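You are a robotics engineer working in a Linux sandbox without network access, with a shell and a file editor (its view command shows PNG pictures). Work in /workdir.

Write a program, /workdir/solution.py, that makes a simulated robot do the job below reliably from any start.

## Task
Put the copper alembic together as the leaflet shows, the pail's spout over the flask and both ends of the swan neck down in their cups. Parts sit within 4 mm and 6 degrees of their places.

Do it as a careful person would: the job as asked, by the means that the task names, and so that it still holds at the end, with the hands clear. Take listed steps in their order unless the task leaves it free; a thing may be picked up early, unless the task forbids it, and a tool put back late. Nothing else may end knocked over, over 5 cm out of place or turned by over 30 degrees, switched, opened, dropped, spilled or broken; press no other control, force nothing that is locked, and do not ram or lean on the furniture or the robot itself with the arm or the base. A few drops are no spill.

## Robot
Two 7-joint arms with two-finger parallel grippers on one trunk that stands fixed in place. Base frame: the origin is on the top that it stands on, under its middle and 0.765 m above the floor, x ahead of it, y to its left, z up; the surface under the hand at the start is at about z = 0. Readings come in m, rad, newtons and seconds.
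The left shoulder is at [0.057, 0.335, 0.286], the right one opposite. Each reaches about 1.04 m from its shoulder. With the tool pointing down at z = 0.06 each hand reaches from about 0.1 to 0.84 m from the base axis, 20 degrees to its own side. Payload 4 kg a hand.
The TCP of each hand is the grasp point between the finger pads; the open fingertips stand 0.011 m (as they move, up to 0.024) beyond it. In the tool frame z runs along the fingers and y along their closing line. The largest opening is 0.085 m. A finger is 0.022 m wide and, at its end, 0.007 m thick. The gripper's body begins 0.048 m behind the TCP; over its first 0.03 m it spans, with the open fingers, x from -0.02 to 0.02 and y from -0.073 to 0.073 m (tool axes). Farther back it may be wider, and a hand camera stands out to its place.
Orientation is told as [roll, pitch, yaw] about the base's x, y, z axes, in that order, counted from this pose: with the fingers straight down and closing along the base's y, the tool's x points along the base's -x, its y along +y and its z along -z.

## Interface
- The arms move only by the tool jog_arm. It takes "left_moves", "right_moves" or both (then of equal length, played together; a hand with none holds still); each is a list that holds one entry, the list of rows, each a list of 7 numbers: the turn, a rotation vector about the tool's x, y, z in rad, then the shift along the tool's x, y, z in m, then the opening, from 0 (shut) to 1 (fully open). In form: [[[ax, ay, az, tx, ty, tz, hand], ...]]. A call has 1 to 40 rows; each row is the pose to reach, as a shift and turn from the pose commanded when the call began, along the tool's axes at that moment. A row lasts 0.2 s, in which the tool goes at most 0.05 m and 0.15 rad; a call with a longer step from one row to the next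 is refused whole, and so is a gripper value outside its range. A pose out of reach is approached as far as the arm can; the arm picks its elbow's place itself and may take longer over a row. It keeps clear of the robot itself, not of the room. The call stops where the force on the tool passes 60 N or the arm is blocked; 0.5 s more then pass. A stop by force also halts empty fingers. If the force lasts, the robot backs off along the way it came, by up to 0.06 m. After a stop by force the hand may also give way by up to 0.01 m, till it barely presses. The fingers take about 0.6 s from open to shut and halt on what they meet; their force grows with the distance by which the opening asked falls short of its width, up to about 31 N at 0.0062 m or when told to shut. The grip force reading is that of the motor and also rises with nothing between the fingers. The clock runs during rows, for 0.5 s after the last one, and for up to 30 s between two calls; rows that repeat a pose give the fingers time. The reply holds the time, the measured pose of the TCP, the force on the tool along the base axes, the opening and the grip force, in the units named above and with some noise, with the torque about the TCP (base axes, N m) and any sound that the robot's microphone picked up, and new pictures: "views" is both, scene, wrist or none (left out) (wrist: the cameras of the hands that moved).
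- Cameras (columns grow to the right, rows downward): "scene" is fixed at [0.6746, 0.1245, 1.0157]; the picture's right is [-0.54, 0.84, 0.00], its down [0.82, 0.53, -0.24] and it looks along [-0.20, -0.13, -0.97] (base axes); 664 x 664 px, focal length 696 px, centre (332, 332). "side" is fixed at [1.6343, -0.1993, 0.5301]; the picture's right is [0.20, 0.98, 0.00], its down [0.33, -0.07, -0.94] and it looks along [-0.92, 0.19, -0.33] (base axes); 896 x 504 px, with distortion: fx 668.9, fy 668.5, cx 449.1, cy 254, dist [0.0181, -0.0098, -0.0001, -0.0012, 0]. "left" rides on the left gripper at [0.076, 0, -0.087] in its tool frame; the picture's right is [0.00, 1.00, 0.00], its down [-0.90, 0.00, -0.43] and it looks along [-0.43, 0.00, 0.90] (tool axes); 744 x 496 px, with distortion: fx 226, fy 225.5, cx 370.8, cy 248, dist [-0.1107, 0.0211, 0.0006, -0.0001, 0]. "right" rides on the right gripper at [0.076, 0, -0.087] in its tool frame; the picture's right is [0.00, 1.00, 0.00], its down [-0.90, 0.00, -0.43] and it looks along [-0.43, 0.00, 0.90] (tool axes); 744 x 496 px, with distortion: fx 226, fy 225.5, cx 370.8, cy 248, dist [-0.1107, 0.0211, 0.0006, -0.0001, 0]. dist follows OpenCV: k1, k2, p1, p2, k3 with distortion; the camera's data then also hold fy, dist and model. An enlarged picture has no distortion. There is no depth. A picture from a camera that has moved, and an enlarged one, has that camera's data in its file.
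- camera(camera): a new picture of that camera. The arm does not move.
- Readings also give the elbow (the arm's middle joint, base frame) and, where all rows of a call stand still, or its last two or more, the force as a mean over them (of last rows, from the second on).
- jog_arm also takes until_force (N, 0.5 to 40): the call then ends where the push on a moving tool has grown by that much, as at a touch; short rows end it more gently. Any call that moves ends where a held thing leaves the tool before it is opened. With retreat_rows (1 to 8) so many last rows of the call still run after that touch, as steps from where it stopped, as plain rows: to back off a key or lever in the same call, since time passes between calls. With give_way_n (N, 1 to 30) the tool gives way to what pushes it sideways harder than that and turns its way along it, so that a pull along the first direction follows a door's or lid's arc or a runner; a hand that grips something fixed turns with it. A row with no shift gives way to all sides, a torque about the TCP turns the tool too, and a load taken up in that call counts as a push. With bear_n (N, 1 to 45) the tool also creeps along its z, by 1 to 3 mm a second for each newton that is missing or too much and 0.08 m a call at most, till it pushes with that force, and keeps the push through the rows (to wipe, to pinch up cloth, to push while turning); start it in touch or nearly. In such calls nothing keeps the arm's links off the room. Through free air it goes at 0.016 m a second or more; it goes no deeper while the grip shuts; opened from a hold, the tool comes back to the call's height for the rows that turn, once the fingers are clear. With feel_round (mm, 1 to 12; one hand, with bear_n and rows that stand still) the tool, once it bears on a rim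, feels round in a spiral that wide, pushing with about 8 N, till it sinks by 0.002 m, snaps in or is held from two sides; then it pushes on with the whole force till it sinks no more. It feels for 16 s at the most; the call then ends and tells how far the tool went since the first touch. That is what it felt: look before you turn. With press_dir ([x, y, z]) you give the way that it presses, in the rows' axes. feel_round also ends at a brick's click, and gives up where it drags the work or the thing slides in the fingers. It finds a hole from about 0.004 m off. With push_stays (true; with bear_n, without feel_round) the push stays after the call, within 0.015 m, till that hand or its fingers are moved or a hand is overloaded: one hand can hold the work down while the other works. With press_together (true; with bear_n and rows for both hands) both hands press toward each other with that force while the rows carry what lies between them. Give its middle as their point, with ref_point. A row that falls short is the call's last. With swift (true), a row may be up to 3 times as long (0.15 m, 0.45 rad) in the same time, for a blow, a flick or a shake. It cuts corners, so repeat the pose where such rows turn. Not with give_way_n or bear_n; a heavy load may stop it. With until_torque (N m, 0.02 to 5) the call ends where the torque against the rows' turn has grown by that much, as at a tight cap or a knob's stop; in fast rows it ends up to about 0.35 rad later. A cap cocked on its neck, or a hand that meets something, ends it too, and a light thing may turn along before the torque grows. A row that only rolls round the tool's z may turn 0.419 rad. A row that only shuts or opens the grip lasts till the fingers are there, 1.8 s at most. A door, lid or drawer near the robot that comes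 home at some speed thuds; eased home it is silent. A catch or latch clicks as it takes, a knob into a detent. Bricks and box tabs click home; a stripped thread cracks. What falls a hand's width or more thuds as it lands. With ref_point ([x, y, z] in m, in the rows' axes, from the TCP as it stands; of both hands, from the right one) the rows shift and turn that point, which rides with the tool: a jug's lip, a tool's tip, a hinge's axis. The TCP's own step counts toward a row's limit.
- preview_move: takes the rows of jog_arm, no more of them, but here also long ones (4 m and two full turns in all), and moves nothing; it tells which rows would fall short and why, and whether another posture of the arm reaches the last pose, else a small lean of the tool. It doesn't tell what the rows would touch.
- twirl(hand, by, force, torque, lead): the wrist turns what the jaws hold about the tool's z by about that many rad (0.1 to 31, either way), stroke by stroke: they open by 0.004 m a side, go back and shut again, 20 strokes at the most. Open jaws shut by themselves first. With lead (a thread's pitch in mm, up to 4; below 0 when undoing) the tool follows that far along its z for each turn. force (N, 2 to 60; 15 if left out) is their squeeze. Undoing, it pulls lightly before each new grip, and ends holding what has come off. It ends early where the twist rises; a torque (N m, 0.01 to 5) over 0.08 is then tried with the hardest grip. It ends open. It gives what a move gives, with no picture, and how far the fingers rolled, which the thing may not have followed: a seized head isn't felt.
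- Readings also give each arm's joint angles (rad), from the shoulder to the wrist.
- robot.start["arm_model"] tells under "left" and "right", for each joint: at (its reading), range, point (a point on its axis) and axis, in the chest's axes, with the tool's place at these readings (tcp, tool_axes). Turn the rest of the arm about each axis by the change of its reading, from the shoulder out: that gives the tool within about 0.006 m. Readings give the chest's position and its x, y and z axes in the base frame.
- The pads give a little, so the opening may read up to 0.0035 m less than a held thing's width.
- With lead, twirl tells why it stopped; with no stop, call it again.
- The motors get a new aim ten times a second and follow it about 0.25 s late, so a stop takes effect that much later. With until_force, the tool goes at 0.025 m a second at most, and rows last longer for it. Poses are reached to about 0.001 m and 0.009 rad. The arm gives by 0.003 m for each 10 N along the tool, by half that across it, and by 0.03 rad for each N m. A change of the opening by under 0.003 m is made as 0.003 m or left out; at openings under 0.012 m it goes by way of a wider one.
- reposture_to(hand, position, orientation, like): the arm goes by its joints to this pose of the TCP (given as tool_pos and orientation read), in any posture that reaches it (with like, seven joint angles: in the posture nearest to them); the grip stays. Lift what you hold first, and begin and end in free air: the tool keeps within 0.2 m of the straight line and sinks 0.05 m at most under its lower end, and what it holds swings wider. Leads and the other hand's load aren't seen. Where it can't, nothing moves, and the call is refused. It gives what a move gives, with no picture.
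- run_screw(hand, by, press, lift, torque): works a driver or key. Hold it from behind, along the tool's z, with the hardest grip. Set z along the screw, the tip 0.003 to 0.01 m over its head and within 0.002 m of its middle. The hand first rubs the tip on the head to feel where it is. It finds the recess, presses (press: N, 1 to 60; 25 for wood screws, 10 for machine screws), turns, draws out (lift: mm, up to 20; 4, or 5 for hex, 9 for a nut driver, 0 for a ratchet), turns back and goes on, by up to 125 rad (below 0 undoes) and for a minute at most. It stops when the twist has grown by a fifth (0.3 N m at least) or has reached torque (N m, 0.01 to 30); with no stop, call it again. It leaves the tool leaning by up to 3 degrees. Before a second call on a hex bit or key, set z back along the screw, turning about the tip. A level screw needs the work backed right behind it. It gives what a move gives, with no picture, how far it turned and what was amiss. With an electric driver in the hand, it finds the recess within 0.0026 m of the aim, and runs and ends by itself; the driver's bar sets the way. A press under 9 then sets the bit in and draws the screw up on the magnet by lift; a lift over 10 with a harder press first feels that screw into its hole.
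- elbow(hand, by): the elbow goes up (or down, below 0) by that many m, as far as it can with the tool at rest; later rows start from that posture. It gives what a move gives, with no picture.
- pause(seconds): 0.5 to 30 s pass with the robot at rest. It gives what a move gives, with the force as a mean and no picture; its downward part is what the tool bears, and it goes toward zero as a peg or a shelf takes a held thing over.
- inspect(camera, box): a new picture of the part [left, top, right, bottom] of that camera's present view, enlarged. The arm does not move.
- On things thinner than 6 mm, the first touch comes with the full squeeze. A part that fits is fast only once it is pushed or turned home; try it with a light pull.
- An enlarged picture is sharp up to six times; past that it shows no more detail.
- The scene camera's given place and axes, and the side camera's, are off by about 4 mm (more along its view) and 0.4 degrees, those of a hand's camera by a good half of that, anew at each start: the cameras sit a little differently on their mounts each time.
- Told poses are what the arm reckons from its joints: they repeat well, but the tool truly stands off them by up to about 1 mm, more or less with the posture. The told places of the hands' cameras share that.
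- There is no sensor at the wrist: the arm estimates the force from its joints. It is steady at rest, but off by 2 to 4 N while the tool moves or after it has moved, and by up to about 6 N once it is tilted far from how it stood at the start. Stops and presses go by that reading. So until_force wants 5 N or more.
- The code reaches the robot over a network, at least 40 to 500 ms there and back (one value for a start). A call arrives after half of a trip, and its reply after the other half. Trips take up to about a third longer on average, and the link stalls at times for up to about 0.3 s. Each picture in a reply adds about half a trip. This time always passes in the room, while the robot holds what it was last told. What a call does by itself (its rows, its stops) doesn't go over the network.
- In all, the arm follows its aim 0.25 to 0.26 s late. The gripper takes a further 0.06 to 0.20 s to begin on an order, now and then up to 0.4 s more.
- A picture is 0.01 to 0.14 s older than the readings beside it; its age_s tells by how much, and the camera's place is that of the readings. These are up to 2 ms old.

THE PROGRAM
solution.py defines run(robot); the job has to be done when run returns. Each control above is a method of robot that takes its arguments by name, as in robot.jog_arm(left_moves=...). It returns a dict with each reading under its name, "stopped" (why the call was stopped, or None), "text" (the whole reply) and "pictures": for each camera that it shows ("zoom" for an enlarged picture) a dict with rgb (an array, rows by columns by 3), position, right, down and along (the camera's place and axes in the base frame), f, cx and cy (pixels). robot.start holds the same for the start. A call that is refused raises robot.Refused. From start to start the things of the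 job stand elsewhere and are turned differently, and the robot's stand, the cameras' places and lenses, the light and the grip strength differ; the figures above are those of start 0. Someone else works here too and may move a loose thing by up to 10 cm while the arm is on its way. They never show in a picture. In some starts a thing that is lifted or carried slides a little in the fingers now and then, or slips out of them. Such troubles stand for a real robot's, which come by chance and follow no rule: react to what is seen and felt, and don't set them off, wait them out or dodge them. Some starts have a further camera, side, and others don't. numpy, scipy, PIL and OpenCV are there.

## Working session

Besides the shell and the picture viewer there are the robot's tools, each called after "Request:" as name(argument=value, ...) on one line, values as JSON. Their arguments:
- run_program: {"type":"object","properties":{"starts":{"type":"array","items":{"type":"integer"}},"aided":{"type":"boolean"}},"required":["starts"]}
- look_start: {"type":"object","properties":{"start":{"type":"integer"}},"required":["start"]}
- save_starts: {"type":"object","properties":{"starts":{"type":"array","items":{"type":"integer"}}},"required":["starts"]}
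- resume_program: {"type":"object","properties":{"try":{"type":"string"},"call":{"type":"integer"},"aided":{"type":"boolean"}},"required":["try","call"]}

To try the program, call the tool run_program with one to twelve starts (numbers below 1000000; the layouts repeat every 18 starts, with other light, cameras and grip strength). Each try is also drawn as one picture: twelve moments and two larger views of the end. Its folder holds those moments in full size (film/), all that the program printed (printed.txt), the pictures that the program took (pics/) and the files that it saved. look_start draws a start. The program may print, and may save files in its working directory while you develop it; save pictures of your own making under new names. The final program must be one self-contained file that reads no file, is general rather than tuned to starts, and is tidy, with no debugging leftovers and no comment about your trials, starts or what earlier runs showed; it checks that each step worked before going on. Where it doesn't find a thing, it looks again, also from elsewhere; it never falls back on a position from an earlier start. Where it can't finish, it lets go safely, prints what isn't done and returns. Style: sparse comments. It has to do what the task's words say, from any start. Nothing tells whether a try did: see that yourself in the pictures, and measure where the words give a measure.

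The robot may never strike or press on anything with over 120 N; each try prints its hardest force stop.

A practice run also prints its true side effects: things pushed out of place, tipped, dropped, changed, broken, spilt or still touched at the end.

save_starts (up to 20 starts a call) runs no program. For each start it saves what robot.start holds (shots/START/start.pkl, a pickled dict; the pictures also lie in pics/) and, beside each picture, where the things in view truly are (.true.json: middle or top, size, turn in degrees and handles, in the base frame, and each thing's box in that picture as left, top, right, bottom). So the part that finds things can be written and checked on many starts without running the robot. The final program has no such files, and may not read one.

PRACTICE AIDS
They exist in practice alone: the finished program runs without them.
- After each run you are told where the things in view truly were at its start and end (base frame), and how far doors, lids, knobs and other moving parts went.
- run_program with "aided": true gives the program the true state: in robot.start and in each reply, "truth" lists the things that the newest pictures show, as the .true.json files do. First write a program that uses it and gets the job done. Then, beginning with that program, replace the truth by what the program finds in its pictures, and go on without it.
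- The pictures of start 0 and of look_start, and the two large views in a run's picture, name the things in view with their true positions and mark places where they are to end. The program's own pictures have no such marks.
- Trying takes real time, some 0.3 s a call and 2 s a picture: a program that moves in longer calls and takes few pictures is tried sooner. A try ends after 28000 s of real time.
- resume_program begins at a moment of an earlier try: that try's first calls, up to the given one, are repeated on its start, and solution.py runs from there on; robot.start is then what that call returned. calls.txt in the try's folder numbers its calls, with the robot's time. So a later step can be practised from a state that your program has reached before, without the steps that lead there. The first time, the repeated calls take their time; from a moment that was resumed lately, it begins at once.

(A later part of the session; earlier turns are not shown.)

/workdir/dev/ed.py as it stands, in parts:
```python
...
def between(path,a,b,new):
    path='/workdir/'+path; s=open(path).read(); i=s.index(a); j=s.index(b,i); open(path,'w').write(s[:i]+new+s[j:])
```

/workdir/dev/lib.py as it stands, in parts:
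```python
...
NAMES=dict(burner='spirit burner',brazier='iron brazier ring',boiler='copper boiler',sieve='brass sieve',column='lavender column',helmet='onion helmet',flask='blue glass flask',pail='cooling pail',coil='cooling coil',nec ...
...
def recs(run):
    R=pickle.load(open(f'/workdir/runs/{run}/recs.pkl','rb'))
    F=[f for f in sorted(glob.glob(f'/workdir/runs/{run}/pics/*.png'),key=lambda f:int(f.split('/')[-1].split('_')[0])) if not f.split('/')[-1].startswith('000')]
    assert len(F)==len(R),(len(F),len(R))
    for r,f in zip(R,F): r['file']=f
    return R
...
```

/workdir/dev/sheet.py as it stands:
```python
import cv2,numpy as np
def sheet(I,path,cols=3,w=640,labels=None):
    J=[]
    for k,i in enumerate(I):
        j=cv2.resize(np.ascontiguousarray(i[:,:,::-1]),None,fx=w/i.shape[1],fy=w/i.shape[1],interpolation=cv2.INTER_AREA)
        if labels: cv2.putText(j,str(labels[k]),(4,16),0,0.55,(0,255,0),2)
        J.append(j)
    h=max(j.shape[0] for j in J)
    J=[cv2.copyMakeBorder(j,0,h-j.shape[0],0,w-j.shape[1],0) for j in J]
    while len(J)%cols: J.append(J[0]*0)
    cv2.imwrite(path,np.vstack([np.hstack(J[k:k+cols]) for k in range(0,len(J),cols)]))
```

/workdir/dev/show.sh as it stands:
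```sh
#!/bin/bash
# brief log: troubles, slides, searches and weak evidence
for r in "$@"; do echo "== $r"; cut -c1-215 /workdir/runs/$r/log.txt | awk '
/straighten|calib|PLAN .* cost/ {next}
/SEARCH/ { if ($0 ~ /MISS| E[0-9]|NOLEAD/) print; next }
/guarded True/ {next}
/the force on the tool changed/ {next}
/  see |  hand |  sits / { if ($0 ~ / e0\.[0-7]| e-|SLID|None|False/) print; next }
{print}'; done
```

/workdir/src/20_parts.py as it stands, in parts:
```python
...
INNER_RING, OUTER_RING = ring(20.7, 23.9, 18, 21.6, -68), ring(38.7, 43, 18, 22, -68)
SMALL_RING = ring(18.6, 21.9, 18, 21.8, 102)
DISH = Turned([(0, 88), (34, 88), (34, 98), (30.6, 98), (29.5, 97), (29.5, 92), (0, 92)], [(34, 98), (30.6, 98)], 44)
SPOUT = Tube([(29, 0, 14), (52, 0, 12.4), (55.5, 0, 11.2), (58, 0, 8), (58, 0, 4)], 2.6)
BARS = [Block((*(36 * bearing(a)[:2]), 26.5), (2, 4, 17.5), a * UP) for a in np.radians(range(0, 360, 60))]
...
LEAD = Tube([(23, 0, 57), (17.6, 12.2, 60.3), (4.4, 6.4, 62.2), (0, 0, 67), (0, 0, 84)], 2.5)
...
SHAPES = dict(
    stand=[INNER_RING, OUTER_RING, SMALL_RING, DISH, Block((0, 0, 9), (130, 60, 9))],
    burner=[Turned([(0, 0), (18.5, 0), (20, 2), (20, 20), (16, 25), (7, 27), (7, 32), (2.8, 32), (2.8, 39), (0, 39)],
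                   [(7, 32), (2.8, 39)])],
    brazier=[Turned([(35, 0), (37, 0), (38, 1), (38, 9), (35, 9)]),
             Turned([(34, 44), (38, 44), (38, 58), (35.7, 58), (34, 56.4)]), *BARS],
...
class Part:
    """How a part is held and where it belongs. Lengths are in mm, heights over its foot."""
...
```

Request:
run_program(starts=[41,42,43,44,45,46,47,48], aided=true)

```text
start 41: the program ran to its end; ended at 573 s after 265 calls; force stops 0; side effects: none; picture: runs/018_start41/film.png
truly, at the start (base frame, m): alembic stand middle [0.511, -0.04, 0.049], turned 135.0 degrees; spirit burner middle [0.711, 0.032, 0.02], turned 54.0 degrees; onion helmet middle [0.678, -0.163, 0.042], turned 134.0 degrees; iron brazier ring middle [0.823, -0.039, 0.037], turned 134.0 degrees; lavender column middle [0.759, -0.257, 0.038], turned 64.0 degrees; copper boiler middle [0.821, -0.179, 0.052], turned 134.0 degrees; swan neck middle [0.345, 0.141, 0.075], turned 134.0 degrees; brass sieve middle [0.767, 0.089, 0.015], turned 171.0 degrees; cooling coil middle [0.335, 0.228, 0.061], turned -149.0 degrees; cooling pail middle [0.459, 0.293, 0.046], turned -57.0 degrees; blue glass flask middle [0.364, 0.323, 0.036], turned -104.0 degrees; alembic leaflet middle [0.358, -0.21, 0.133], turned 127.0 degrees; flower bunch middle [0.641, -0.456, 0.254], turned 45.0 degrees; alembic part tray middle [0.414, 0.249, 0.043], turned 134.0 degrees; flower jug middle [0.668, -0.458, 0.101], turned -5.0 degrees; alembic part tray middle [0.795, -0.148, 0.007], turned 134.0 degrees
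truly, at the end (base frame, m): alembic stand middle [0.51, -0.04, 0.049], turned 135.0 degrees; spirit burner middle [0.559, -0.088, 0.038], turned 53.0 degrees; onion helmet middle [0.559, -0.088, 0.229], turned 130.0 degrees; iron brazier ring middle [0.559, -0.088, 0.047], turned -165.0 degrees; lavender column middle [0.559, -0.088, 0.175], turned 64.0 degrees; copper boiler middle [0.559, -0.088, 0.111], turned 149.0 degrees; swan neck middle [0.519, -0.049, 0.251], turned 136.0 degrees; brass sieve middle [0.56, -0.088, 0.148], turned 171.0 degrees; cooling coil middle [0.478, -0.01, 0.147], turned 135.0 degrees; cooling pail middle [0.468, 0.002, 0.13], turned 135.0 degrees; blue glass flask middle [0.438, 0.032, 0.046], turned -120.0 degrees; alembic leaflet middle [0.358, -0.21, 0.133], turned 127.0 degrees; alembic part tray middle [0.414, 0.249, 0.043], turned 134.0 degrees; flower bunch middle [0.641, -0.456, 0.254], turned 45.0 degrees
Setback: there is no room to handle the sieve.
Setback: the left arm was stopped on its way.
The alembic is put together.

start 42: the program ran to its end; ended at 566 s after 275 calls; force stops 0; side effects: none; picture: runs/018_start42/film.png
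truly, at the start (base frame, m): alembic stand middle [0.475, -0.075, 0.049], turned 135.0 degrees; spirit burner middle [0.699, 0.023, 0.02], turned 150.0 degrees; onion helmet middle [0.655, -0.193, 0.042], turned 136.0 degrees; iron brazier ring middle [0.795, -0.064, 0.037], turned 136.0 degrees; lavender column middle [0.644, -0.052, 0.03], turned -54.0 degrees; copper boiler middle [0.798, -0.204, 0.052], turned 136.0 degrees; swan neck middle [0.31, 0.105, 0.075], turned 134.0 degrees; brass sieve middle [0.843, -0.126, 0.023], turned -133.0 degrees; cooling coil middle [0.394, 0.107, 0.061], turned 42.0 degrees; cooling pail middle [0.425, 0.286, 0.046], turned 76.0 degrees; blue glass flask middle [0.487, 0.22, 0.036], turned -60.0 degrees; alembic leaflet middle [0.282, -0.253, 0.133], turned 146.0 degrees; alembic part tray middle [0.379, 0.213, 0.043], turned 134.0 degrees; flower bunch middle [0.606, -0.491, 0.254], turned 45.0 degrees; alembic part tray middle [0.771, -0.174, 0.007], turned 136.0 degrees; flower jug middle [0.633, -0.493, 0.101], turned -5.0 degrees
truly, at the end (base frame, m): alembic stand middle [0.475, -0.075, 0.049], turned 135.0 degrees; spirit burner middle [0.523, -0.124, 0.038], turned 153.0 degrees; onion helmet middle [0.526, -0.121, 0.229], turned 135.0 degrees; iron brazier ring middle [0.524, -0.122, 0.047], turned 134.0 degrees; lavender column middle [0.525, -0.121, 0.175], turned -54.0 degrees; copper boiler middle [0.525, -0.122, 0.111], turned 136.0 degrees; swan neck middle [0.485, -0.082, 0.251], turned 137.0 degrees; brass sieve middle [0.525, -0.122, 0.148], turned -147.0 degrees; cooling coil middle [0.444, -0.043, 0.147], turned 137.0 degrees; cooling pail middle [0.432, -0.033, 0.13], turned 136.0 degrees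; blue glass flask middle [0.402, -0.004, 0.046], turned -75.0 degrees; alembic leaflet middle [0.282, -0.253, 0.133], turned 146.0 degrees; flower bunch middle [0.606, -0.491, 0.254], turned 45.0 degrees; alembic part tray middle [0.379, 0.213, 0.043], turned 134.0 degrees
Setback: the burner is not where it was.
The alembic is put together.

start 43: the program ran to its end; ended at 521 s after 250 calls; force stops 0; side effects: none; picture: runs/018_start43/film.png
truly, at the start (base frame, m): alembic stand middle [0.471, -0.008, 0.049], turned 135.0 degrees; spirit burner middle [0.716, -0.064, 0.028], turned -44.0 degrees; onion helmet middle [0.654, -0.121, 0.042], turned 135.0 degrees; iron brazier ring middle [0.796, 0.006, 0.037], turned 135.0 degrees; lavender column middle [0.699, -0.185, 0.038], turned 48.0 degrees; copper boiler middle [0.797, -0.134, 0.052], turned 135.0 degrees; swan neck middle [0.31, 0.176, 0.075], turned 134.0 degrees; brass sieve middle [0.669, 0.056, 0.015], turned 93.0 degrees; cooling coil middle [0.398, 0.199, 0.061], turned 134.0 degrees; cooling pail middle [0.429, 0.323, 0.046], turned -128.0 degrees; blue glass flask middle [0.274, 0.296, 0.036], turned -77.0 degrees; flower bunch middle [0.606, -0.421, 0.254], turned 45.0 degrees; alembic part tray middle [0.379, 0.284, 0.043], turned 134.0 degrees; flower jug middle [0.633, -0.423, 0.101], turned -5.0 degrees; teapot lid middle [0.711, -0.76, 0.146], turned 45.0 degrees; teapot middle [0.715, -0.756, 0.074], turned 41.0 degrees
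truly, at the end (base frame, m): alembic stand middle [0.471, -0.008, 0.049], turned 135.0 degrees; spirit burner middle [0.518, -0.056, 0.038], turned -44.0 degrees; onion helmet middle [0.52, -0.055, 0.229], turned 136.0 degrees; iron brazier ring middle [0.519, -0.055, 0.047], turned 135.0 degrees; lavender column middle [0.52, -0.055, 0.175], turned 78.0 degrees; copper boiler middle [0.52, -0.054, 0.111], turned 149.0 degrees; swan neck middle [0.481, -0.016, 0.251], turned 136.0 degrees; brass sieve middle [0.519, -0.054, 0.148], turned 93.0 degrees; cooling coil middle [0.44, 0.023, 0.147], turned 136.0 degrees; cooling pail middle [0.429, 0.034, 0.13], turned 134.0 degrees; blue glass flask middle [0.398, 0.064, 0.046], turned -1.0 degrees; alembic leaflet middle [0.302, -0.173, 0.133], turned 141.0 degrees; flower bunch middle [0.606, -0.421, 0.254], turned 45.0 degrees; alembic part tray middle [0.379, 0.284, 0.043], turned 134.0 degrees
Setback: the brazier is not where it was.
The alembic is put together.

start 44: the program ran to its end; ended at 792 s after 278 calls; force stops 0; side effects: none; picture: runs/018_start44/film.png
truly, at the start (base frame, m): alembic stand middle [0.503, -0.052, 0.049], turned 131.0 degrees; spirit burner middle [0.649, -0.023, 0.02], turned 142.0 degrees; onion helmet middle [0.687, -0.161, 0.042], turned 134.0 degrees; iron brazier ring middle [0.831, -0.036, 0.037], turned 134.0 degrees; lavender column middle [0.748, -0.248, 0.038], turned 134.0 degrees; copper boiler middle [0.83, -0.176, 0.052], turned 134.0 degrees; swan neck middle [0.336, 0.139, 0.075], turned 134.0 degrees; brass sieve middle [0.748, -0.078, 0.023], turned 55.0 degrees; cooling coil middle [0.466, 0.216, 0.061], turned 137.0 degrees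; cooling pail middle [0.405, 0.359, 0.046], turned 178.0 degrees; blue glass flask middle [0.317, 0.256, 0.036], turned -29.0 degrees; alembic leaflet middle [0.306, -0.209, 0.133], turned 125.0 degrees; alembic part tray middle [0.405, 0.248, 0.043], turned 134.0 degrees; flower bunch middle [0.641, -0.456, 0.254], turned 45.0 degrees; flower jug middle [0.668, -0.458, 0.101], turned -5.0 degrees
truly, at the end (base frame, m): alembic stand middle [0.503, -0.052, 0.049], turned 131.0 degrees; spirit burner middle [0.542, -0.142, 0.034], turned -144.0 degrees; onion helmet middle [0.687, -0.161, 0.042], turned 134.0 degrees; iron brazier ring middle [0.831, -0.036, 0.037], turned 134.0 degrees; lavender column middle [0.748, -0.248, 0.038], turned 134.0 degrees; copper boiler middle [0.83, -0.176, 0.052], turned 134.0 degrees; swan neck middle [0.336, 0.139, 0.075], turned 134.0 degrees; brass sieve middle [0.748, -0.078, 0.023], turned 55.0 degrees; cooling coil middle [0.466, 0.216, 0.061], turned 137.0 degrees; cooling pail middle [0.405, 0.359, 0.046], turned 178.0 degrees; blue glass flask middle [0.317, 0.256, 0.036], turned -29.0 degrees; alembic leaflet middle [0.306, -0.209, 0.133], turned 125.0 degrees; alembic part tray middle [0.405, 0.248, 0.043], turned 134.0 degrees; flower bunch middle [0.641, -0.456, 0.254], turned 45.0 degrees
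Setback: the right arm was stopped on its way.
Setback: the burner is not to be seen.
Setback: the burner is not to be seen.
Setback: the burner is not to be seen.
Setback: the burner is not to be seen.
Not in place: burner, brazier, boiler, sieve, column, helmet, flask, pail, coil, neck.

start 45: the program ran to its end; ended at 671 s after 302 calls; force stops 0; side effects: none; picture: runs/018_start45/film.png
truly, at the start (base frame, m): alembic stand middle [0.44, -0.04, 0.049], turned 135.0 degrees; spirit burner middle [0.597, 0.011, 0.02], turned 145.0 degrees; onion helmet middle [0.608, -0.163, 0.042], turned 134.0 degrees; iron brazier ring middle [0.752, -0.039, 0.037], turned 134.0 degrees; lavender column middle [0.685, 0.046, 0.03], turned 78.0 degrees; copper boiler middle [0.729, -0.21, 0.052], turned 122.0 degrees; swan neck middle [0.274, 0.141, 0.075], turned 134.0 degrees; brass sieve middle [0.68, -0.094, 0.023], turned 134.0 degrees; cooling coil middle [0.363, 0.164, 0.061], turned 134.0 degrees; cooling pail middle [0.476, 0.288, 0.046], turned 8.0 degrees; blue glass flask middle [0.309, 0.281, 0.036], turned 11.0 degrees; alembic part tray middle [0.344, 0.249, 0.043], turned 134.0 degrees; alembic leaflet middle [0.264, -0.227, 0.133], turned 123.0 degrees; flower bunch middle [0.57, -0.456, 0.254], turned 45.0 degrees; alembic part tray middle [0.725, -0.148, 0.007], turned 134.0 degrees; flower jug middle [0.598, -0.458, 0.101], turned -5.0 degrees
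truly, at the end (base frame, m): alembic stand middle [0.44, -0.04, 0.049], turned 135.0 degrees; spirit burner middle [0.489, -0.088, 0.038], turned 144.0 degrees; onion helmet middle [0.491, -0.087, 0.229], turned 134.0 degrees; iron brazier ring middle [0.489, -0.087, 0.047], turned 136.0 degrees; lavender column middle [0.491, -0.087, 0.175], turned 73.0 degrees; copper boiler middle [0.49, -0.087, 0.111], turned 152.0 degrees; swan neck middle [0.45, -0.047, 0.251], turned 136.0 degrees; brass sieve middle [0.49, -0.087, 0.148], turned 153.0 degrees; cooling coil middle [0.409, -0.008, 0.147], turned 136.0 degrees; cooling pail middle [0.397, 0.003, 0.13], turned 136.0 degrees; blue glass flask middle [0.367, 0.032, 0.046], turned 70.0 degrees; alembic leaflet middle [0.264, -0.227, 0.133], turned 123.0 degrees; flower bunch middle [0.57, -0.456, 0.254], turned 45.0 degrees; alembic part tray middle [0.344, 0.249, 0.043], turned 134.0 degrees
truly, parts that move: giftbox right front ear turns from 90 (shut) to 0 (open) degrees: 0 at the start, 0 to 0 on the way, 0 at the end
Setback: the left arm was stopped on its way.
Setback: the left arm was stopped on its way.
The alembic is put together.

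start 46: the program ran to its end; ended at 480 s after 161 calls; force stops 0; side effects: none; picture: runs/018_start46/film.png
truly, at the start (base frame, m): alembic stand middle [0.511, -0.04, 0.049], turned 135.0 degrees; spirit burner middle [0.675, 0.02, 0.02], turned -97.0 degrees; onion helmet middle [0.679, -0.151, 0.042], turned 134.0 degrees; iron brazier ring middle [0.822, -0.026, 0.037], turned 134.0 degrees; lavender column middle [0.74, -0.238, 0.038], turned 134.0 degrees; copper boiler middle [0.821, -0.166, 0.052], turned 134.0 degrees; swan neck middle [0.345, 0.141, 0.075], turned 134.0 degrees; brass sieve middle [0.873, -0.094, 0.023], turned -38.0 degrees; cooling coil middle [0.329, 0.286, 0.061], turned -68.0 degrees; cooling pail middle [0.444, 0.345, 0.046], turned -96.0 degrees; blue glass flask middle [0.397, 0.158, 0.036], turned -2.0 degrees; alembic leaflet middle [0.344, -0.194, 0.133], turned 138.0 degrees; alembic part tray middle [0.414, 0.249, 0.043], turned 134.0 degrees; flower bunch middle [0.641, -0.456, 0.254], turned 45.0 degrees; flower jug middle [0.668, -0.458, 0.101], turned -5.0 degrees
truly, at the end (base frame, m): alembic stand middle [0.511, -0.04, 0.049], turned 135.0 degrees; spirit burner middle [0.558, -0.088, 0.038], turned -97.0 degrees; onion helmet middle [0.679, -0.151, 0.042], turned 134.0 degrees; iron brazier ring middle [0.746, -0.069, 0.04], turned 165.0 degrees; lavender column middle [0.74, -0.238, 0.038], turned 134.0 degrees; copper boiler middle [0.821, -0.166, 0.052], turned 134.0 degrees; swan neck middle [0.345, 0.141, 0.075], turned 134.0 degrees; brass sieve middle [0.873, -0.094, 0.023], turned -38.0 degrees; cooling coil middle [0.329, 0.286, 0.061], turned -68.0 degrees;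 cooling pail middle [0.444, 0.345, 0.046], turned -96.0 degrees; blue glass flask middle [0.397, 0.158, 0.036], turned -2.0 degrees; alembic leaflet middle [0.344, -0.194, 0.133], turned 138.0 degrees; alembic part tray middle [0.414, 0.249, 0.043], turned 134.0 degrees; flower bunch middle [0.641, -0.456, 0.254], turned 45.0 degrees
truly, parts that move: giftbox right inner wall turns from 90 (shut) to 0 (open) degrees: 0 at the start, 0 to 0 on the way, 0 at the end; giftbox right wall top turns from 90 (shut) to 0 (open) degrees: 0 at the start, 0 to 0 on the way, 0 at the end
Setback: the right arm was stopped on its way.
Setback: the brazier is not where it was.
Setback: the brazier is not where it was.
Setback: the brazier is not where it was.
Setback: the brazier is not where it was.
Not in place: brazier, boiler, sieve, column, helmet, flask, pail, coil, neck.

start 47: the program ran to its end; ended at 497 s after 247 calls; force stops 0; side effects: none; picture: runs/018_start47/film.png
truly, at the start (base frame, m): alembic stand middle [0.472, 0.052, 0.049], turned 135.0 degrees; spirit burner middle [0.703, 0.141, 0.02], turned -158.0 degrees; onion helmet middle [0.652, -0.051, 0.042], turned 134.0 degrees; iron brazier ring middle [0.868, 0.015, 0.037], turned 153.0 degrees; lavender column middle [0.713, -0.138, 0.038], turned 134.0 degrees; copper boiler middle [0.795, -0.065, 0.052], turned 134.0 degrees; swan neck middle [0.31, 0.247, 0.075], turned 134.0 degrees; brass sieve middle [0.638, 0.069, 0.015], turned 102.0 degrees; cooling coil middle [0.369, 0.274, 0.061], turned 87.0 degrees; cooling pail middle [0.428, 0.394, 0.046], turned 75.0 degrees; blue glass flask middle [0.27, 0.382, 0.036], turned -98.0 degrees; flower bunch middle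 [0.606, -0.35, 0.254], turned 45.0 degrees; alembic part tray middle [0.379, 0.355, 0.043], turned 134.0 degrees; teapot lid middle [0.711, -0.69, 0.146], turned 45.0 degrees; flower jug middle [0.633, -0.352, 0.101], turned -5.0 degrees; teapot middle [0.715, -0.685, 0.074], turned 41.0 degrees
truly, at the end (base frame, m): alembic stand middle [0.472, 0.052, 0.049], turned 135.0 degrees; spirit burner middle [0.52, 0.004, 0.038], turned -158.0 degrees; onion helmet middle [0.521, 0.006, 0.229], turned 134.0 degrees; iron brazier ring middle [0.521, 0.005, 0.047], turned 62.0 degrees; lavender column middle [0.521, 0.005, 0.175], turned 150.0 degrees; copper boiler middle [0.522, 0.005, 0.111], turned -165.0 degrees; swan neck middle [0.482, 0.044, 0.251], turned 136.0 degrees; brass sieve middle [0.521, 0.005, 0.148], turned 103.0 degrees; cooling coil middle [0.442, 0.083, 0.147], turned 137.0 degrees; cooling pail middle [0.43, 0.094, 0.13], turned 136.0 degrees; blue glass flask middle [0.399, 0.123, 0.046], turned -37.0 degrees; flower bunch middle [0.606, -0.35, 0.254], turned 45.0 degrees; alembic leaflet middle [0.323, -0.094, 0.133], turned 141.0 degrees; alembic part tray middle [0.379, 0.355, 0.043], turned 134.0 degrees
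truly, parts that move: giftbox right inner wall turns from 90 (shut) to 0 (open) degrees: 0 at the start, 0 to 0 on the way, 0 at the end; giftbox right wall top turns from 90 (shut) to 0 (open) degrees: 0 at the start, 0 to 0 on the way, 0 at the end
The alembic is put together.

start 48: the program ran to its end; ended at 546 s after 258 calls; force stops 0; side effects: none; picture: runs/018_start48/film.png
truly, at the start (base frame, m): alembic stand middle [0.473, 0.058, 0.049], turned 133.0 degrees; spirit burner middle [0.84, 0.019, 0.028], turned -102.0 degrees; onion helmet middle [0.648, -0.061, 0.042], turned 134.0 degrees; iron brazier ring middle [0.674, 0.14, 0.029], turned -69.0 degrees; lavender column middle [0.708, -0.149, 0.038], turned 134.0 degrees; copper boiler middle [0.79, -0.077, 0.052], turned 134.0 degrees; swan neck middle [0.31, 0.247, 0.075], turned 134.0 degrees; brass sieve middle [0.753, 0.06, 0.023], turned -2.0 degrees; cooling coil middle [0.458, 0.333, 0.061], turned -51.0 degrees; cooling pail middle [0.406, 0.475, 0.046], turned 138.0 degrees; blue glass flask middle [0.342, 0.305, 0.036], turned 96.0 degrees; alembic leaflet middle [0.291, -0.113, 0.133], turned 125.0 degrees; alembic part tray middle [0.379, 0.355, 0.043], turned 134.0 degrees; flower bunch middle [0.606, -0.35, 0.254], turned 45.0 degrees
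truly, at the end (base frame, m): alembic stand middle [0.473, 0.058, 0.049], turned 133.0 degrees; spirit burner middle [0.519, 0.008, 0.038], turned -29.0 degrees; onion helmet middle [0.522, 0.009, 0.229], turned 148.0 degrees; iron brazier ring middle [0.52, 0.009, 0.047], turned -46.0 degrees; lavender column middle [0.521, 0.009, 0.175], turned 177.0 degrees; copper boiler middle [0.521, 0.009, 0.111], turned 162.0 degrees; swan neck middle [0.483, 0.048, 0.251], turned 136.0 degrees; brass sieve middle [0.521, 0.008, 0.148], turned 11.0 degrees; cooling coil middle [0.442, 0.088, 0.147], turned 136.0 degrees; cooling pail middle [0.431, 0.101, 0.13], turned 133.0 degrees; blue glass flask middle [0.402, 0.132, 0.046], turned 34.0 degrees; flower bunch middle [0.606, -0.35, 0.254], turned 45.0 degrees; alembic leaflet middle [0.291, -0.113, 0.133], turned 125.0 degrees; alembic part tray middle [0.379, 0.355, 0.043], turned 134.0 degrees
The alembic is put together.
```

```bash
cd /workdir; dev/show.sh 018_start4{1,2,3,4,5,6} | cut -c1-200 | head -150
```

```text
== 018_start41
[38 79s] SEARCH 1.0 burn 133|braz 171|boil 153|siev 127 E274|colu 185|helm 148|flas 106|pail 160|coil 107|neck 131 cpu 18
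[57 150s]   guarded False err [3.  0.2 6. ] F [-0.8  1.1  7.9]
[103 239s] PLAN sieve none cpu 0.2
[103 239s] TROUBLE in detour : there is no room to handle the sieve
[115 278s] TROUBLE in look : the left arm was stopped on its way
[128 298s] SEARCH 1.0 siev 111|colu 159|helm 148|flas 123|pail 168|coil 105 E4|neck 130 cpu 16
[265 573s] END real 889 {'boiler', 'burner', 'sieve', 'coil', 'helmet', 'column', 'flask', 'neck', 'brazier', 'pail'} {'jog_arm': 596, 'reposture_to': 53, 'inspect': 76, 'camera': 11} cpu 91
== 018_start42
[46 125s]    MOVED spirit burner [0.699, 0.023, 0.02] 150.0 -> [0.676, 0.084, 0.02] 152.0 0
[48 128s]   see take burner : burner e0.11 s1.00 shift [-2.2  3.1 -0. ] vs truth [ 21.3 -56.5  -0. ] yaw -152
[48 128s] TROUBLE in believe : the burner is not where it was
[263 545s]   hand e1.00 s0.91 shift [-1.8 -0.   0.3] turn [ 0.   0.1 -0.1] w 10.5 SLID
[275 566s] END real 901 {'burner', 'coil', 'brazier', 'helmet', 'boiler', 'flask', 'pail', 'column', 'sieve', 'neck'} {'jog_arm': 599, 'reposture_to': 43, 'inspect': 64, 'camera': 18} cpu 99
== 018_start43
[59 145s]    MOVED iron brazier ring [0.796, 0.006, 0.037] 135.0 -> [0.719, -0.056, 0.037] 132.0 0
[60 145s]   see examine brazier : brazier e0.29 s1.00 shift [1.9 8.  0. ] vs truth [79.8 69.2 -0. ] yaw -132
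[60 145s] TROUBLE in believe : the brazier is not where it was
[239 501s]   hand e0.98 s0.91 shift [-2.  -0.1  0.7] turn [0.1 0.1 0.1] w 10.3 SLID
[250 521s] END real 851 {'neck', 'flask', 'boiler', 'sieve', 'column', 'coil', 'pail', 'brazier', 'helmet', 'burner'} {'jog_arm': 570, 'reposture_to': 43, 'inspect': 70, 'camera': 11} cpu 82
== 018_start44
[48 135s]    !! jog_arm stopped in row 16 (right hand): the held thing left the tool; the commanded pose is now the measured one [] at [0.5135, -0.121, 0.0882] rows 18
[48 135s] TROUBLE in put : the right arm was stopped on its way
[77 192s] SEARCH 1.0 burn 80 MISS E213|braz 180|boil 171|siev 167|colu 187|helm 154|flas 112|pail 160|coil 116|neck 126 cpu 17
[89 250s] SEARCH 0.85 burn 65 MISS E19 cpu 2
[104 293s] SEARCH 0.75 burn 66 MISS E46 cpu 3
[107 303s] TROUBLE in mount : the burner is not to be seen
[129 345s] SEARCH 1.0 burn 76 MISS E213|braz 168|boil 143|siev 162|colu 164|helm 150|flas 118|pail 170|coil 101|neck 136 cpu 18
[145 419s] SEARCH 0.85 burn 66 MISS E46 cpu 2
[158 453s] SEARCH 0.75 burn 64 MISS E45 cpu 3
[160 460s] TROUBLE in mount : the burner is not to be seen
[186 516s] SEARCH 1.0 burn 72 MISS E215|braz 179|boil 154|siev 163|colu 174|helm 154|flas 95 MISS|pail 155|coil 117|neck 142 cpu 16
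[200 575s] SEARCH 0.85 burn 58 MISS E45|flas 111 cpu 3
[211 599s] SEARCH 0.75 burn 62 MISS E45 cpu 3
[214 607s] TROUBLE in mount : the burner is not to be seen
[243 670s] SEARCH 1.0 burn 84 MISS E210|braz 183|boil 171|siev 164|colu 186|helm 153|flas 111|pail 159|coil 117|neck 117 cpu 16
[256 729s] SEARCH 0.85 burn 63 MISS E45 cpu 2
[271 773s] SEARCH 0.75 burn 66 MISS E46 cpu 3
[274 782s] TROUBLE in mount : the burner is not to be seen
[278 792s] END real 1037 set() {'jog_arm': 530, 'reposture_to': 124, 'inspect': 78, 'camera': 45} cpu 194
== 018_start45
[39 89s] SEARCH 1.0 burn 161|braz 185|boil 169|siev 164 E3|colu 177|helm 156|flas 122 E3|pail 166|coil 121 E3|neck 144 E3 cpu 18
[113 272s]   hand e1.37 s0.86 shift [ 0.5 -0.1  5.8] turn [-0.   0.3  0. ] w 11.5 SLID
[192 432s]    !! jog_arm stopped in row 5 (left hand): the held thing left the tool; the commanded pose is now the measured one [] at [0.4595, 0.2822, 0.107] rows 33
[192 432s] TROUBLE in put : the left arm was stopped on its way
[212 473s] SEARCH 1.0 pail 165 E4|coil 128 E4|neck 138 cpu 13
[222 512s]    !! jog_arm stopped in row 14 (left hand): the held thing left the tool; the commanded pose is now the measured one [] at [0.4344, 0.2014, 0.1774] rows 33
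[222 512s] TROUBLE in put : the left arm was stopped on its way
[302 671s] END real 1000 {'column', 'pail', 'sieve', 'helmet', 'neck', 'flask', 'burner', 'coil', 'brazier', 'boiler'} {'jog_arm': 688, 'reposture_to': 57, 'inspect': 84, 'camera': 12} cpu 94
== 018_start46
[70 188s]    !! jog_arm stopped in row 14 (right hand): the held thing left the tool; the commanded pose is now the measured one [] at [0.7027, -0.0817, 0.1458] rows 25
[70 188s] TROUBLE in put : the right arm was stopped on its way
[93 258s]   see examine brazier : brazier e0.53 s0.97 shift [-2.8  2.1  0. ] vs truth [-1.1  2.2  1. ] yaw -121
[93 258s] TROUBLE in believe : the brazier is not where it was
[111 315s]   see examine brazier : brazier e0.46 s0.99 shift [-0.6 -1.1 -0. ] vs truth [ 1.6 -0.   1. ] yaw -119
[111 315s] TROUBLE in believe : the brazier is not where it was
[135 400s]   see examine brazier : brazier e0.52 s0.98 shift [-2.2 -0.1 -0. ] vs truth [-0.4 -0.5  1. ] yaw -120
[135 400s] TROUBLE in believe : the brazier is not where it was
[157 469s]   see examine brazier : brazier e0.49 s0.99 shift [-0. -1. -0.] vs truth [ 1.5 -0.2  1. ] yaw -119
[157 469s] TROUBLE in believe : the brazier is not where it was
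[161 480s] END real 679 {'burner'} {'jog_arm': 357, 'reposture_to': 71, 'inspect': 55, 'camera': 13} cpu 111
```

```bash
cd /workdir; sed -n 1,22p runs/018_start41/log.txt | cut -c1-200; grep -n -A14 "PLAN sieve none" runs/018_start41/log.txt | cut -c1-200; sed -n 112,118p runs/018_start41/calls.txt | cut -c1-300; cat > dev/h1.py <<'E'
from lib import *
R=recs('018_start41'); r=[r for r in R if r['tag'].startswith('examine stand')][0]
print({n:np.round(p[0]*1e3) for n,p in r['state']['things'].items()})
for run in ('018_start44','018_start46'):
    T=recs(run)[-1]['truth']
    for n in ('burner','brazier'): print(run,n,{k:v for k,v in T[NAMES[n]].items() if k in('centre','yaw','tilt','foot_top_z','size')})
print(T[NAMES['burner']])
E
cd dev; python h1.py
```

```text
[5 15s]   straighten left [0.37, -0.44, 0.39, 1.98, -0.13, 1.38, -0.58] -> [-0.34, -0.38, 0.01, 1.96, -0.33, 1.47, -0.22]
[6 15s] calib left e1.72 s1.00 [-1.2 -0.3  0.5] [ 0.3 -1.   0.2]
[11 30s]   straighten right [-0.89, -0.39, -0.27, 1.96, -0.45, 1.58, 0.04] -> [-0.36, -0.37, 0.01, 1.96, -0.34, 1.48, -0.21]
[12 30s] calib right e1.77 s1.00 [-2.2 -1.9  1.5] [-2.7 -0.9  1.7]
[14 36s]   straighten right [-0.23, -0.48, -0.37, 1.94, -0.1, 1.11, -0.13] -> [0.55, -0.42, -0.02, 1.95, 0.3, 1.15, -0.63]
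[17 42s]   straighten right [0.46, -0.46, 0.43, 1.97, -0.09, 1.38, -0.65] -> [-0.34, -0.37, 0.01, 1.96, -0.33, 1.47, -0.22]
[28 62s]   straighten left [0.16, 0.4, -0.52, 1.38, 0.23, 1.24, -0.18] -> [0.5, 0.35, 0.01, 1.41, 0.0, 1.2, 0.0]
[35 73s]   straighten left [0.18, -0.41, 0.3, 1.97, -0.19, 1.4, -0.47] -> [-0.35, -0.37, 0.02, 1.97, -0.34, 1.47, -0.22]
[38 79s] SEARCH 1.0 stan 138|tray 133|seco 131|leaf 182 cpu 13
[38 79s] SEARCH 1.0 burn 133|braz 171|boil 153|siev 127 E274|colu 185|helm 148|flas 106|pail 160|coil 107|neck 131 cpu 18
[40 115s]   straighten right [0.23, 0.44, -0.48, 1.76, 0.29, 0.83, -0.26] -> [0.56, 0.39, -0.01, 1.77, 0.01, 0.8, -0.01]
[41 115s]   see examine stand : stand e0.99 s0.95 shift [ 0.1 -0.9 -0. ] vs truth [-0.2 -0.4 -0. ] yaw -0
[41 115s] PLAN burner left [712.  31.  32.] head -30->-30 tilt 0->0 cost cpu 0.9
[43 123s]   straighten right [0.2, -0.41, 0.31, 1.97, -0.18, 1.4, -0.49] -> [-0.36, -0.37, 0.01, 1.97, -0.34, 1.47, -0.21]
[45 130s]   see take burner : burner e1.42 s1.00 shift [-0.6  1.7  0. ] vs truth [0.1 0.7 0. ] yaw -54
[47 135s]   guarded True err [2.4 1.3 1.7] F [-1.3  1.6  0.2]
[48 135s]   see take burner : burner e1.56 s1.00 shift [-0.4 -0.9  0. ] vs truth [-0.3 -0.2  0. ] yaw -54
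[52 143s]   hand e1.31 s1.00 shift [0.1 0.  0.1] turn [ 0.   0.2 -0. ] w 39.6 
[52 143s]   see put burner : stand e1.31 s1.00 shift [0.  1.4 0. ] vs truth [-0.1  1.  -0. ] yaw -0
[55 147s]   hand e1.45 s1.00 shift [ 0.3 -0.  -0.5] turn [ 0.   0.1 -0. ] w 39.6 
[57 150s]   guarded False err [3.  0.2 6. ] F [-0.8  1.1  7.9]
[58 150s]   hand e1.45 s1.00 shift [-0.   0.  -0.1] turn [ 0.  -0.2 -0. ] w 39.6 
46:[103 239s] PLAN sieve none cpu 0.2
47-[103 239s] TROUBLE in detour : there is no room to handle the sieve
48-[105 259s]   straighten right [-0.66, 0.54, -1.0, 2.08, 0.0, 0.27, 0.8] -> [0.04, 0.33, -0.02, 2.11, -1.1, 0.54, 1.82]
49-[106 259s]   sits boiler True e1.44 s1.00 off [ 0.6  0.3 -0.3] lean 0.1 vs truth [ 0.6 -0.3 -0.3] yaw -134 [0.067, 0.155]
50-[108 267s]   straighten right [0.12, -0.4, 0.26, 1.97, -0.21, 1.41, -0.45] -> [-0.36, -0.37, 0.01, 1.97, -0.34, 1.47, -0.21]
51-[115 278s] TROUBLE in look : the left arm was stopped on its way
52-[117 281s]   sits boiler True e1.47 s1.00 off [ 1.2  1.8 -0.2] lean 0.4 vs truth [ 1.2  1.2 -0.2] yaw -134 [0.067, 0.155]
53-[123 293s]   straighten left [1.27, 0.37, 0.37, 1.52, 0.34, 1.18, -1.45] -> [1.02, 0.36, -0.0, 1.52, 0.49, 1.23, -1.58]
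54-[128 298s] SEARCH 1.0 siev 111|colu 159|helm 148|flas 123|pail 168|coil 105 E4|neck 130 cpu 16
55-[128 298s] PLAN sieve left [765.  91.  41.] head -30->-30 tilt 10->10 cost cpu 0.8
56-[130 319s]   see take sieve : sieve e1.47 s1.00 shift [-0.8 -1.   0. ] vs truth [-0.3 -0.1  0. ] yaw -171
57-[132 324s]   guarded True err [-1.5  0.6 -1.4] F [-0.8  0.1  1. ]
58-[133 324s]   see take sieve : sieve e1.37 s0.86 shift [-0.4  0.  -0. ] vs truth [-0.7 -0.1 -0. ] yaw -171
59-[136 332s]   hand e1.15 s0.84 shift [ 0.7 -0.1 -0.7] turn [ 0.  -0.1  0. ] w 12.0 
60-[136 332s]   see put sieve : boiler e1.32 s1.00 shift [ 0.6  1.  -0. ] vs truth [ 0.6  0.4 -0. ] yaw -134
112 272.4 s inspect
113 275.0 s jog_arm
114 275.1 s inspect
115 277.7 s jog_arm
116 280.8 s jog_arm
117 280.9 s inspect
118 285.8 s jog_arm
{'leaflet': array([ 359., -210.,   -0.]), 'stand': array([511., -39.,  -0.]), 'tray': array([ 794., -149.,    0.]), 'second_tray': array([415., 249.,   0.]), 'column': array([ 759., -257.,    8.]), 'brazier': array([823., -40.,   8.]), 'pail': array([451., 306.,   8.]), 'boiler': array([ 821., -179.,    8.]), 'helmet': array([ 679., -163.,    8.]), 'burner': array([712.,  31.,  -0.]), 'neck': array([344., 142.,  12.]), 'sieve': array([559., -88.,  18.]), 'coil': array([335., 229.,   8.]), 'flask': array([365., 324.,   8.]), 'rack': array([344., 142.,  12.])}
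018_start44 burner {'centre': [0.542, -0.142, 0.034], 'size': [0.04, 0.04, 0.039], 'yaw': -144.0, 'tilt': 129, 'foot_top_z': [0.0, 0.068]}
018_start44 brazier {'centre': [0.831, -0.036, 0.037], 'size': [0.076, 0.076, 0.058], 'yaw': 134.0, 'tilt': 0, 'foot_top_z': [0.008, 0.066]}
018_start46 burner {'centre': [0.558, -0.088, 0.038], 'size': [0.04, 0.04, 0.039], 'yaw': -97.0, 'tilt': 0, 'foot_top_z': [0.018, 0.057]}
018_start46 brazier {'centre': [0.746, -0.069, 0.04], 'size': [0.076, 0.076, 0.058], 'yaw': 165.0, 'tilt': 4, 'foot_top_z': [0.007, 0.073]}
{'name': 'spirit burner', 'centre': [0.558, -0.088, 0.038], 'size': [0.04, 0.04, 0.039], 'yaw': -97.0, 'tilt': 0, 'foot_top_z': [0.018, 0.057]}
```

```bash
cd /workdir; for r in runs/018_start*; do echo $r $(grep -h guarded $r/log.txt | sed 's/.*guarded \(.\).* err \[\(.*\)\] F.*/\1 \2/' | awk '{printf "%s%.1f/%.1f ", $1=="F"?"F":"", sqrt($2*$2+$3*$3),$4}'); done; sed -n 22,28p runs/018_start41/log.txt | cut -c1-200; head -c 1500 runs/018_start41/printed.txt; ls runs/018_start41
```

```text
runs/018_start41 2.7/1.7 F3.0/6.0 0.7/1.7 0.6/-0.5 0.5/1.1 0.3/-0.8 0.8/1.2 1.6/-1.4 0.4/2.6 2.1/-1.0 0.1/1.7 0.7/-0.4 0.2/1.3 1.1/0.0 0.4/2.1 0.2/0.1 0.1/1.7 0.2/-0.1 0.9/0.6 0.5/-0.8 1.2/-0.0
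runs/018_start42 1.7/0.1 1.9/0.5 0.5/1.8 1.5/0.7 0.9/4.2 1.1/1.8 1.7/0.2 0.2/2.0 0.5/-0.7 0.8/2.4 0.7/-0.7 0.5/2.1 0.9/-0.6 0.6/1.4 2.1/-0.6 1.7/2.0 1.9/-0.5 0.7/1.6 0.7/0.3 1.1/0.6 0.7/0.2 0.6/0.5
runs/018_start43 1.1/-0.3 0.2/2.3 0.4/0.2 0.9/1.3 0.6/-0.9 1.4/1.8 0.7/-0.4 0.7/2.5 0.4/-0.2 0.8/1.9 0.4/-0.4 0.6/1.6 0.8/-0.2 0.2/2.0 0.8/0.2 0.7/1.8 0.6/0.3 0.4/0.6 0.3/-0.1 1.0/0.3
runs/018_start44 1.4/0.3
runs/018_start45 1.5/0.2 0.2/2.2 1.4/-0.6 0.1/4.2 0.6/1.6 0.4/0.8 0.1/2.2 0.9/0.5 0.3/2.7 2.5/-1.1 0.5/2.0 0.6/-0.7 0.7/1.5 1.6/-0.2 1.4/2.1 1.3/-0.2 0.1/0.2 0.4/0.6 0.2/2.2 0.6/1.2 0.7/1.3 0.4/0.4 0.9/1.3
runs/018_start46 0.4/-0.4 0.8/1.9 0.6/0.3
runs/018_start47 1.9/-0.3 0.8/2.2 2.5/0.5 0.8/1.6 0.6/-0.6 1.1/1.5 0.9/0.7 0.4/2.1 0.4/0.3 0.4/1.6 0.3/-0.1 0.8/1.0 1.5/-0.5 0.7/1.9 0.4/-0.5 0.9/2.1 0.2/-0.5 0.1/0.8 1.0/-0.7 0.9/0.7
runs/018_start48 0.5/-0.3 0.3/1.9 0.6/-0.2 0.7/1.0 0.3/-1.2 1.7/2.4 1.1/0.5 0.6/2.3 1.1/-1.8 0.7/1.6 0.6/-0.2 0.3/2.4 1.6/-0.4 0.5/1.8 0.1/-2.2 1.1/2.0 0.5/0.5 0.1/0.3 1.2/-1.7 0.2/0.2
[58 150s]   hand e1.45 s1.00 shift [-0.   0.  -0.1] turn [ 0.  -0.2 -0. ] w 39.6 
[60 155s]   guarded True err [ 0.3 -0.6  1.7] F [-1.   1.1  8.9]
[64 160s]   sits burner True e1.40 s1.00 off [ 1. -1.  1.] lean 0.5 vs truth [ 0.7 -0.3  1. ] yaw -53 [0.018, 0.057]
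[67 174s]   see examine brazier : brazier e1.13 s1.00 shift [-0.3  0.4 -0. ] vs truth [-0.5 -0.3 -0. ] yaw -120
[67 174s] PLAN brazier right [820. -40.  62.] head 15->76 tilt 20->20 cost cpu 0.1
[69 176s]   see take brazier : brazier e1.12 s1.00 shift [ 0.  -0.4 -0. ] vs truth [-0.4 -0.8 -0. ] yaw -121
[71 180s]   guarded True err [-0.3 -0.5 -0.5] F [-0.3  1.8  1.3]
Setback: there is no room to handle the sieve.
Setback: the left arm was stopped on its way.
The alembic is put together.
calls.txt
film
film.png
log.txt
pics
printed.txt
recs.pkl
solution.py
```

```bash
cd /workdir; cp -r src dev/src_018; cat dev/ed.py; cat > dev/e1.py <<'E'
from ed import *
P='/workdir/src/'
between(P+'20_parts.py','    lies: tuple','@cache','''    holds: list           # where it can be taken when it has fallen over: width, distance from its middle, height
    mark: list = None     # the pieces that show how it is turned
    ways: int = 24        # in how many ways round it can be seated


PARTS = dict(
    burner=Part("stand", (-68, 0, 18), [INNER_RING, OUTER_RING], 4, 40, 16, 8, [(40, 0, 12)]),
    brazier=Part("stand", (-68, 0, 18), [OUTER_RING], 4, 76, 47, 30, [(76, 0, 51)], BARS, 6),
    boiler=Part("brazier", (0, 0, 49), SHAPES["brazier"][:2], 9, 56, 78, 69, [(56, 0, 84)]),
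    sieve=Part("boiler", (0, 0, 66), SHAPES["boiler"], 22, 12, 24, 8, [(12, 0, 20), (48, 0, 2)]),
    column=Part("boiler", (0, 0, 78), SHAPES["boiler"], 10, 57, 45, 20, [(57, 0, 36)]),
    helmet=Part("column", (0, 0, 50), SHAPES["column"], 10, 20, 61, 52, [(20, 0, 67), (60, 0, 27)]),
    flask=Part("stand", (102, 0, 18), [SMALL_RING], 4, 36, 21, 9, [(36, 0, 20)]),
    pail=Part("stand", (44, 0, 92), [DISH], 6, 59, 61, 30, [(59, 0, 46)], [SPOUT], 1),
    coil=Part("pail", (0, 0, 3), SHAPES["pail"][:1], 72, 20, 96, 80, [(20, 0, 98), (51, 0, 38)], [LEAD], 1),
    neck=Part("coil", (-56, 0, 95), SHAPES["coil"][:1], 10, 10, 106, 90, [(10, 56, 44), (10, -56, 93)], SHAPES["neck"], 1))
FALLEN = 0.6


''')
E
cd dev; sed -n 1,4p ed.py
```

```text
def sub(path,a,b,count=1):
    path='/workdir/'+path; s=open(path).read(); assert a in s,(path,a); open(path,'w').write(s.replace(a,b,count))
def between(path,a,b,new):
    path='/workdir/'+path; s=open(path).read(); i=s.index(a); j=s.index(b,i); open(path,'w').write(s[:i]+new+s[j:])
def sub(path,a,b,count=1):
    path='/workdir/'+path; s=open(path).read(); assert a in s,(path,a); open(path,'w').write(s.replace(a,b,count))
def between(path,a,b,new):
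    path='/workdir/'+path; s=open(path).read(); i=s.index(a); j=s.index(b,i); open(path,'w').write(s[:i]+new+s[j:])
```

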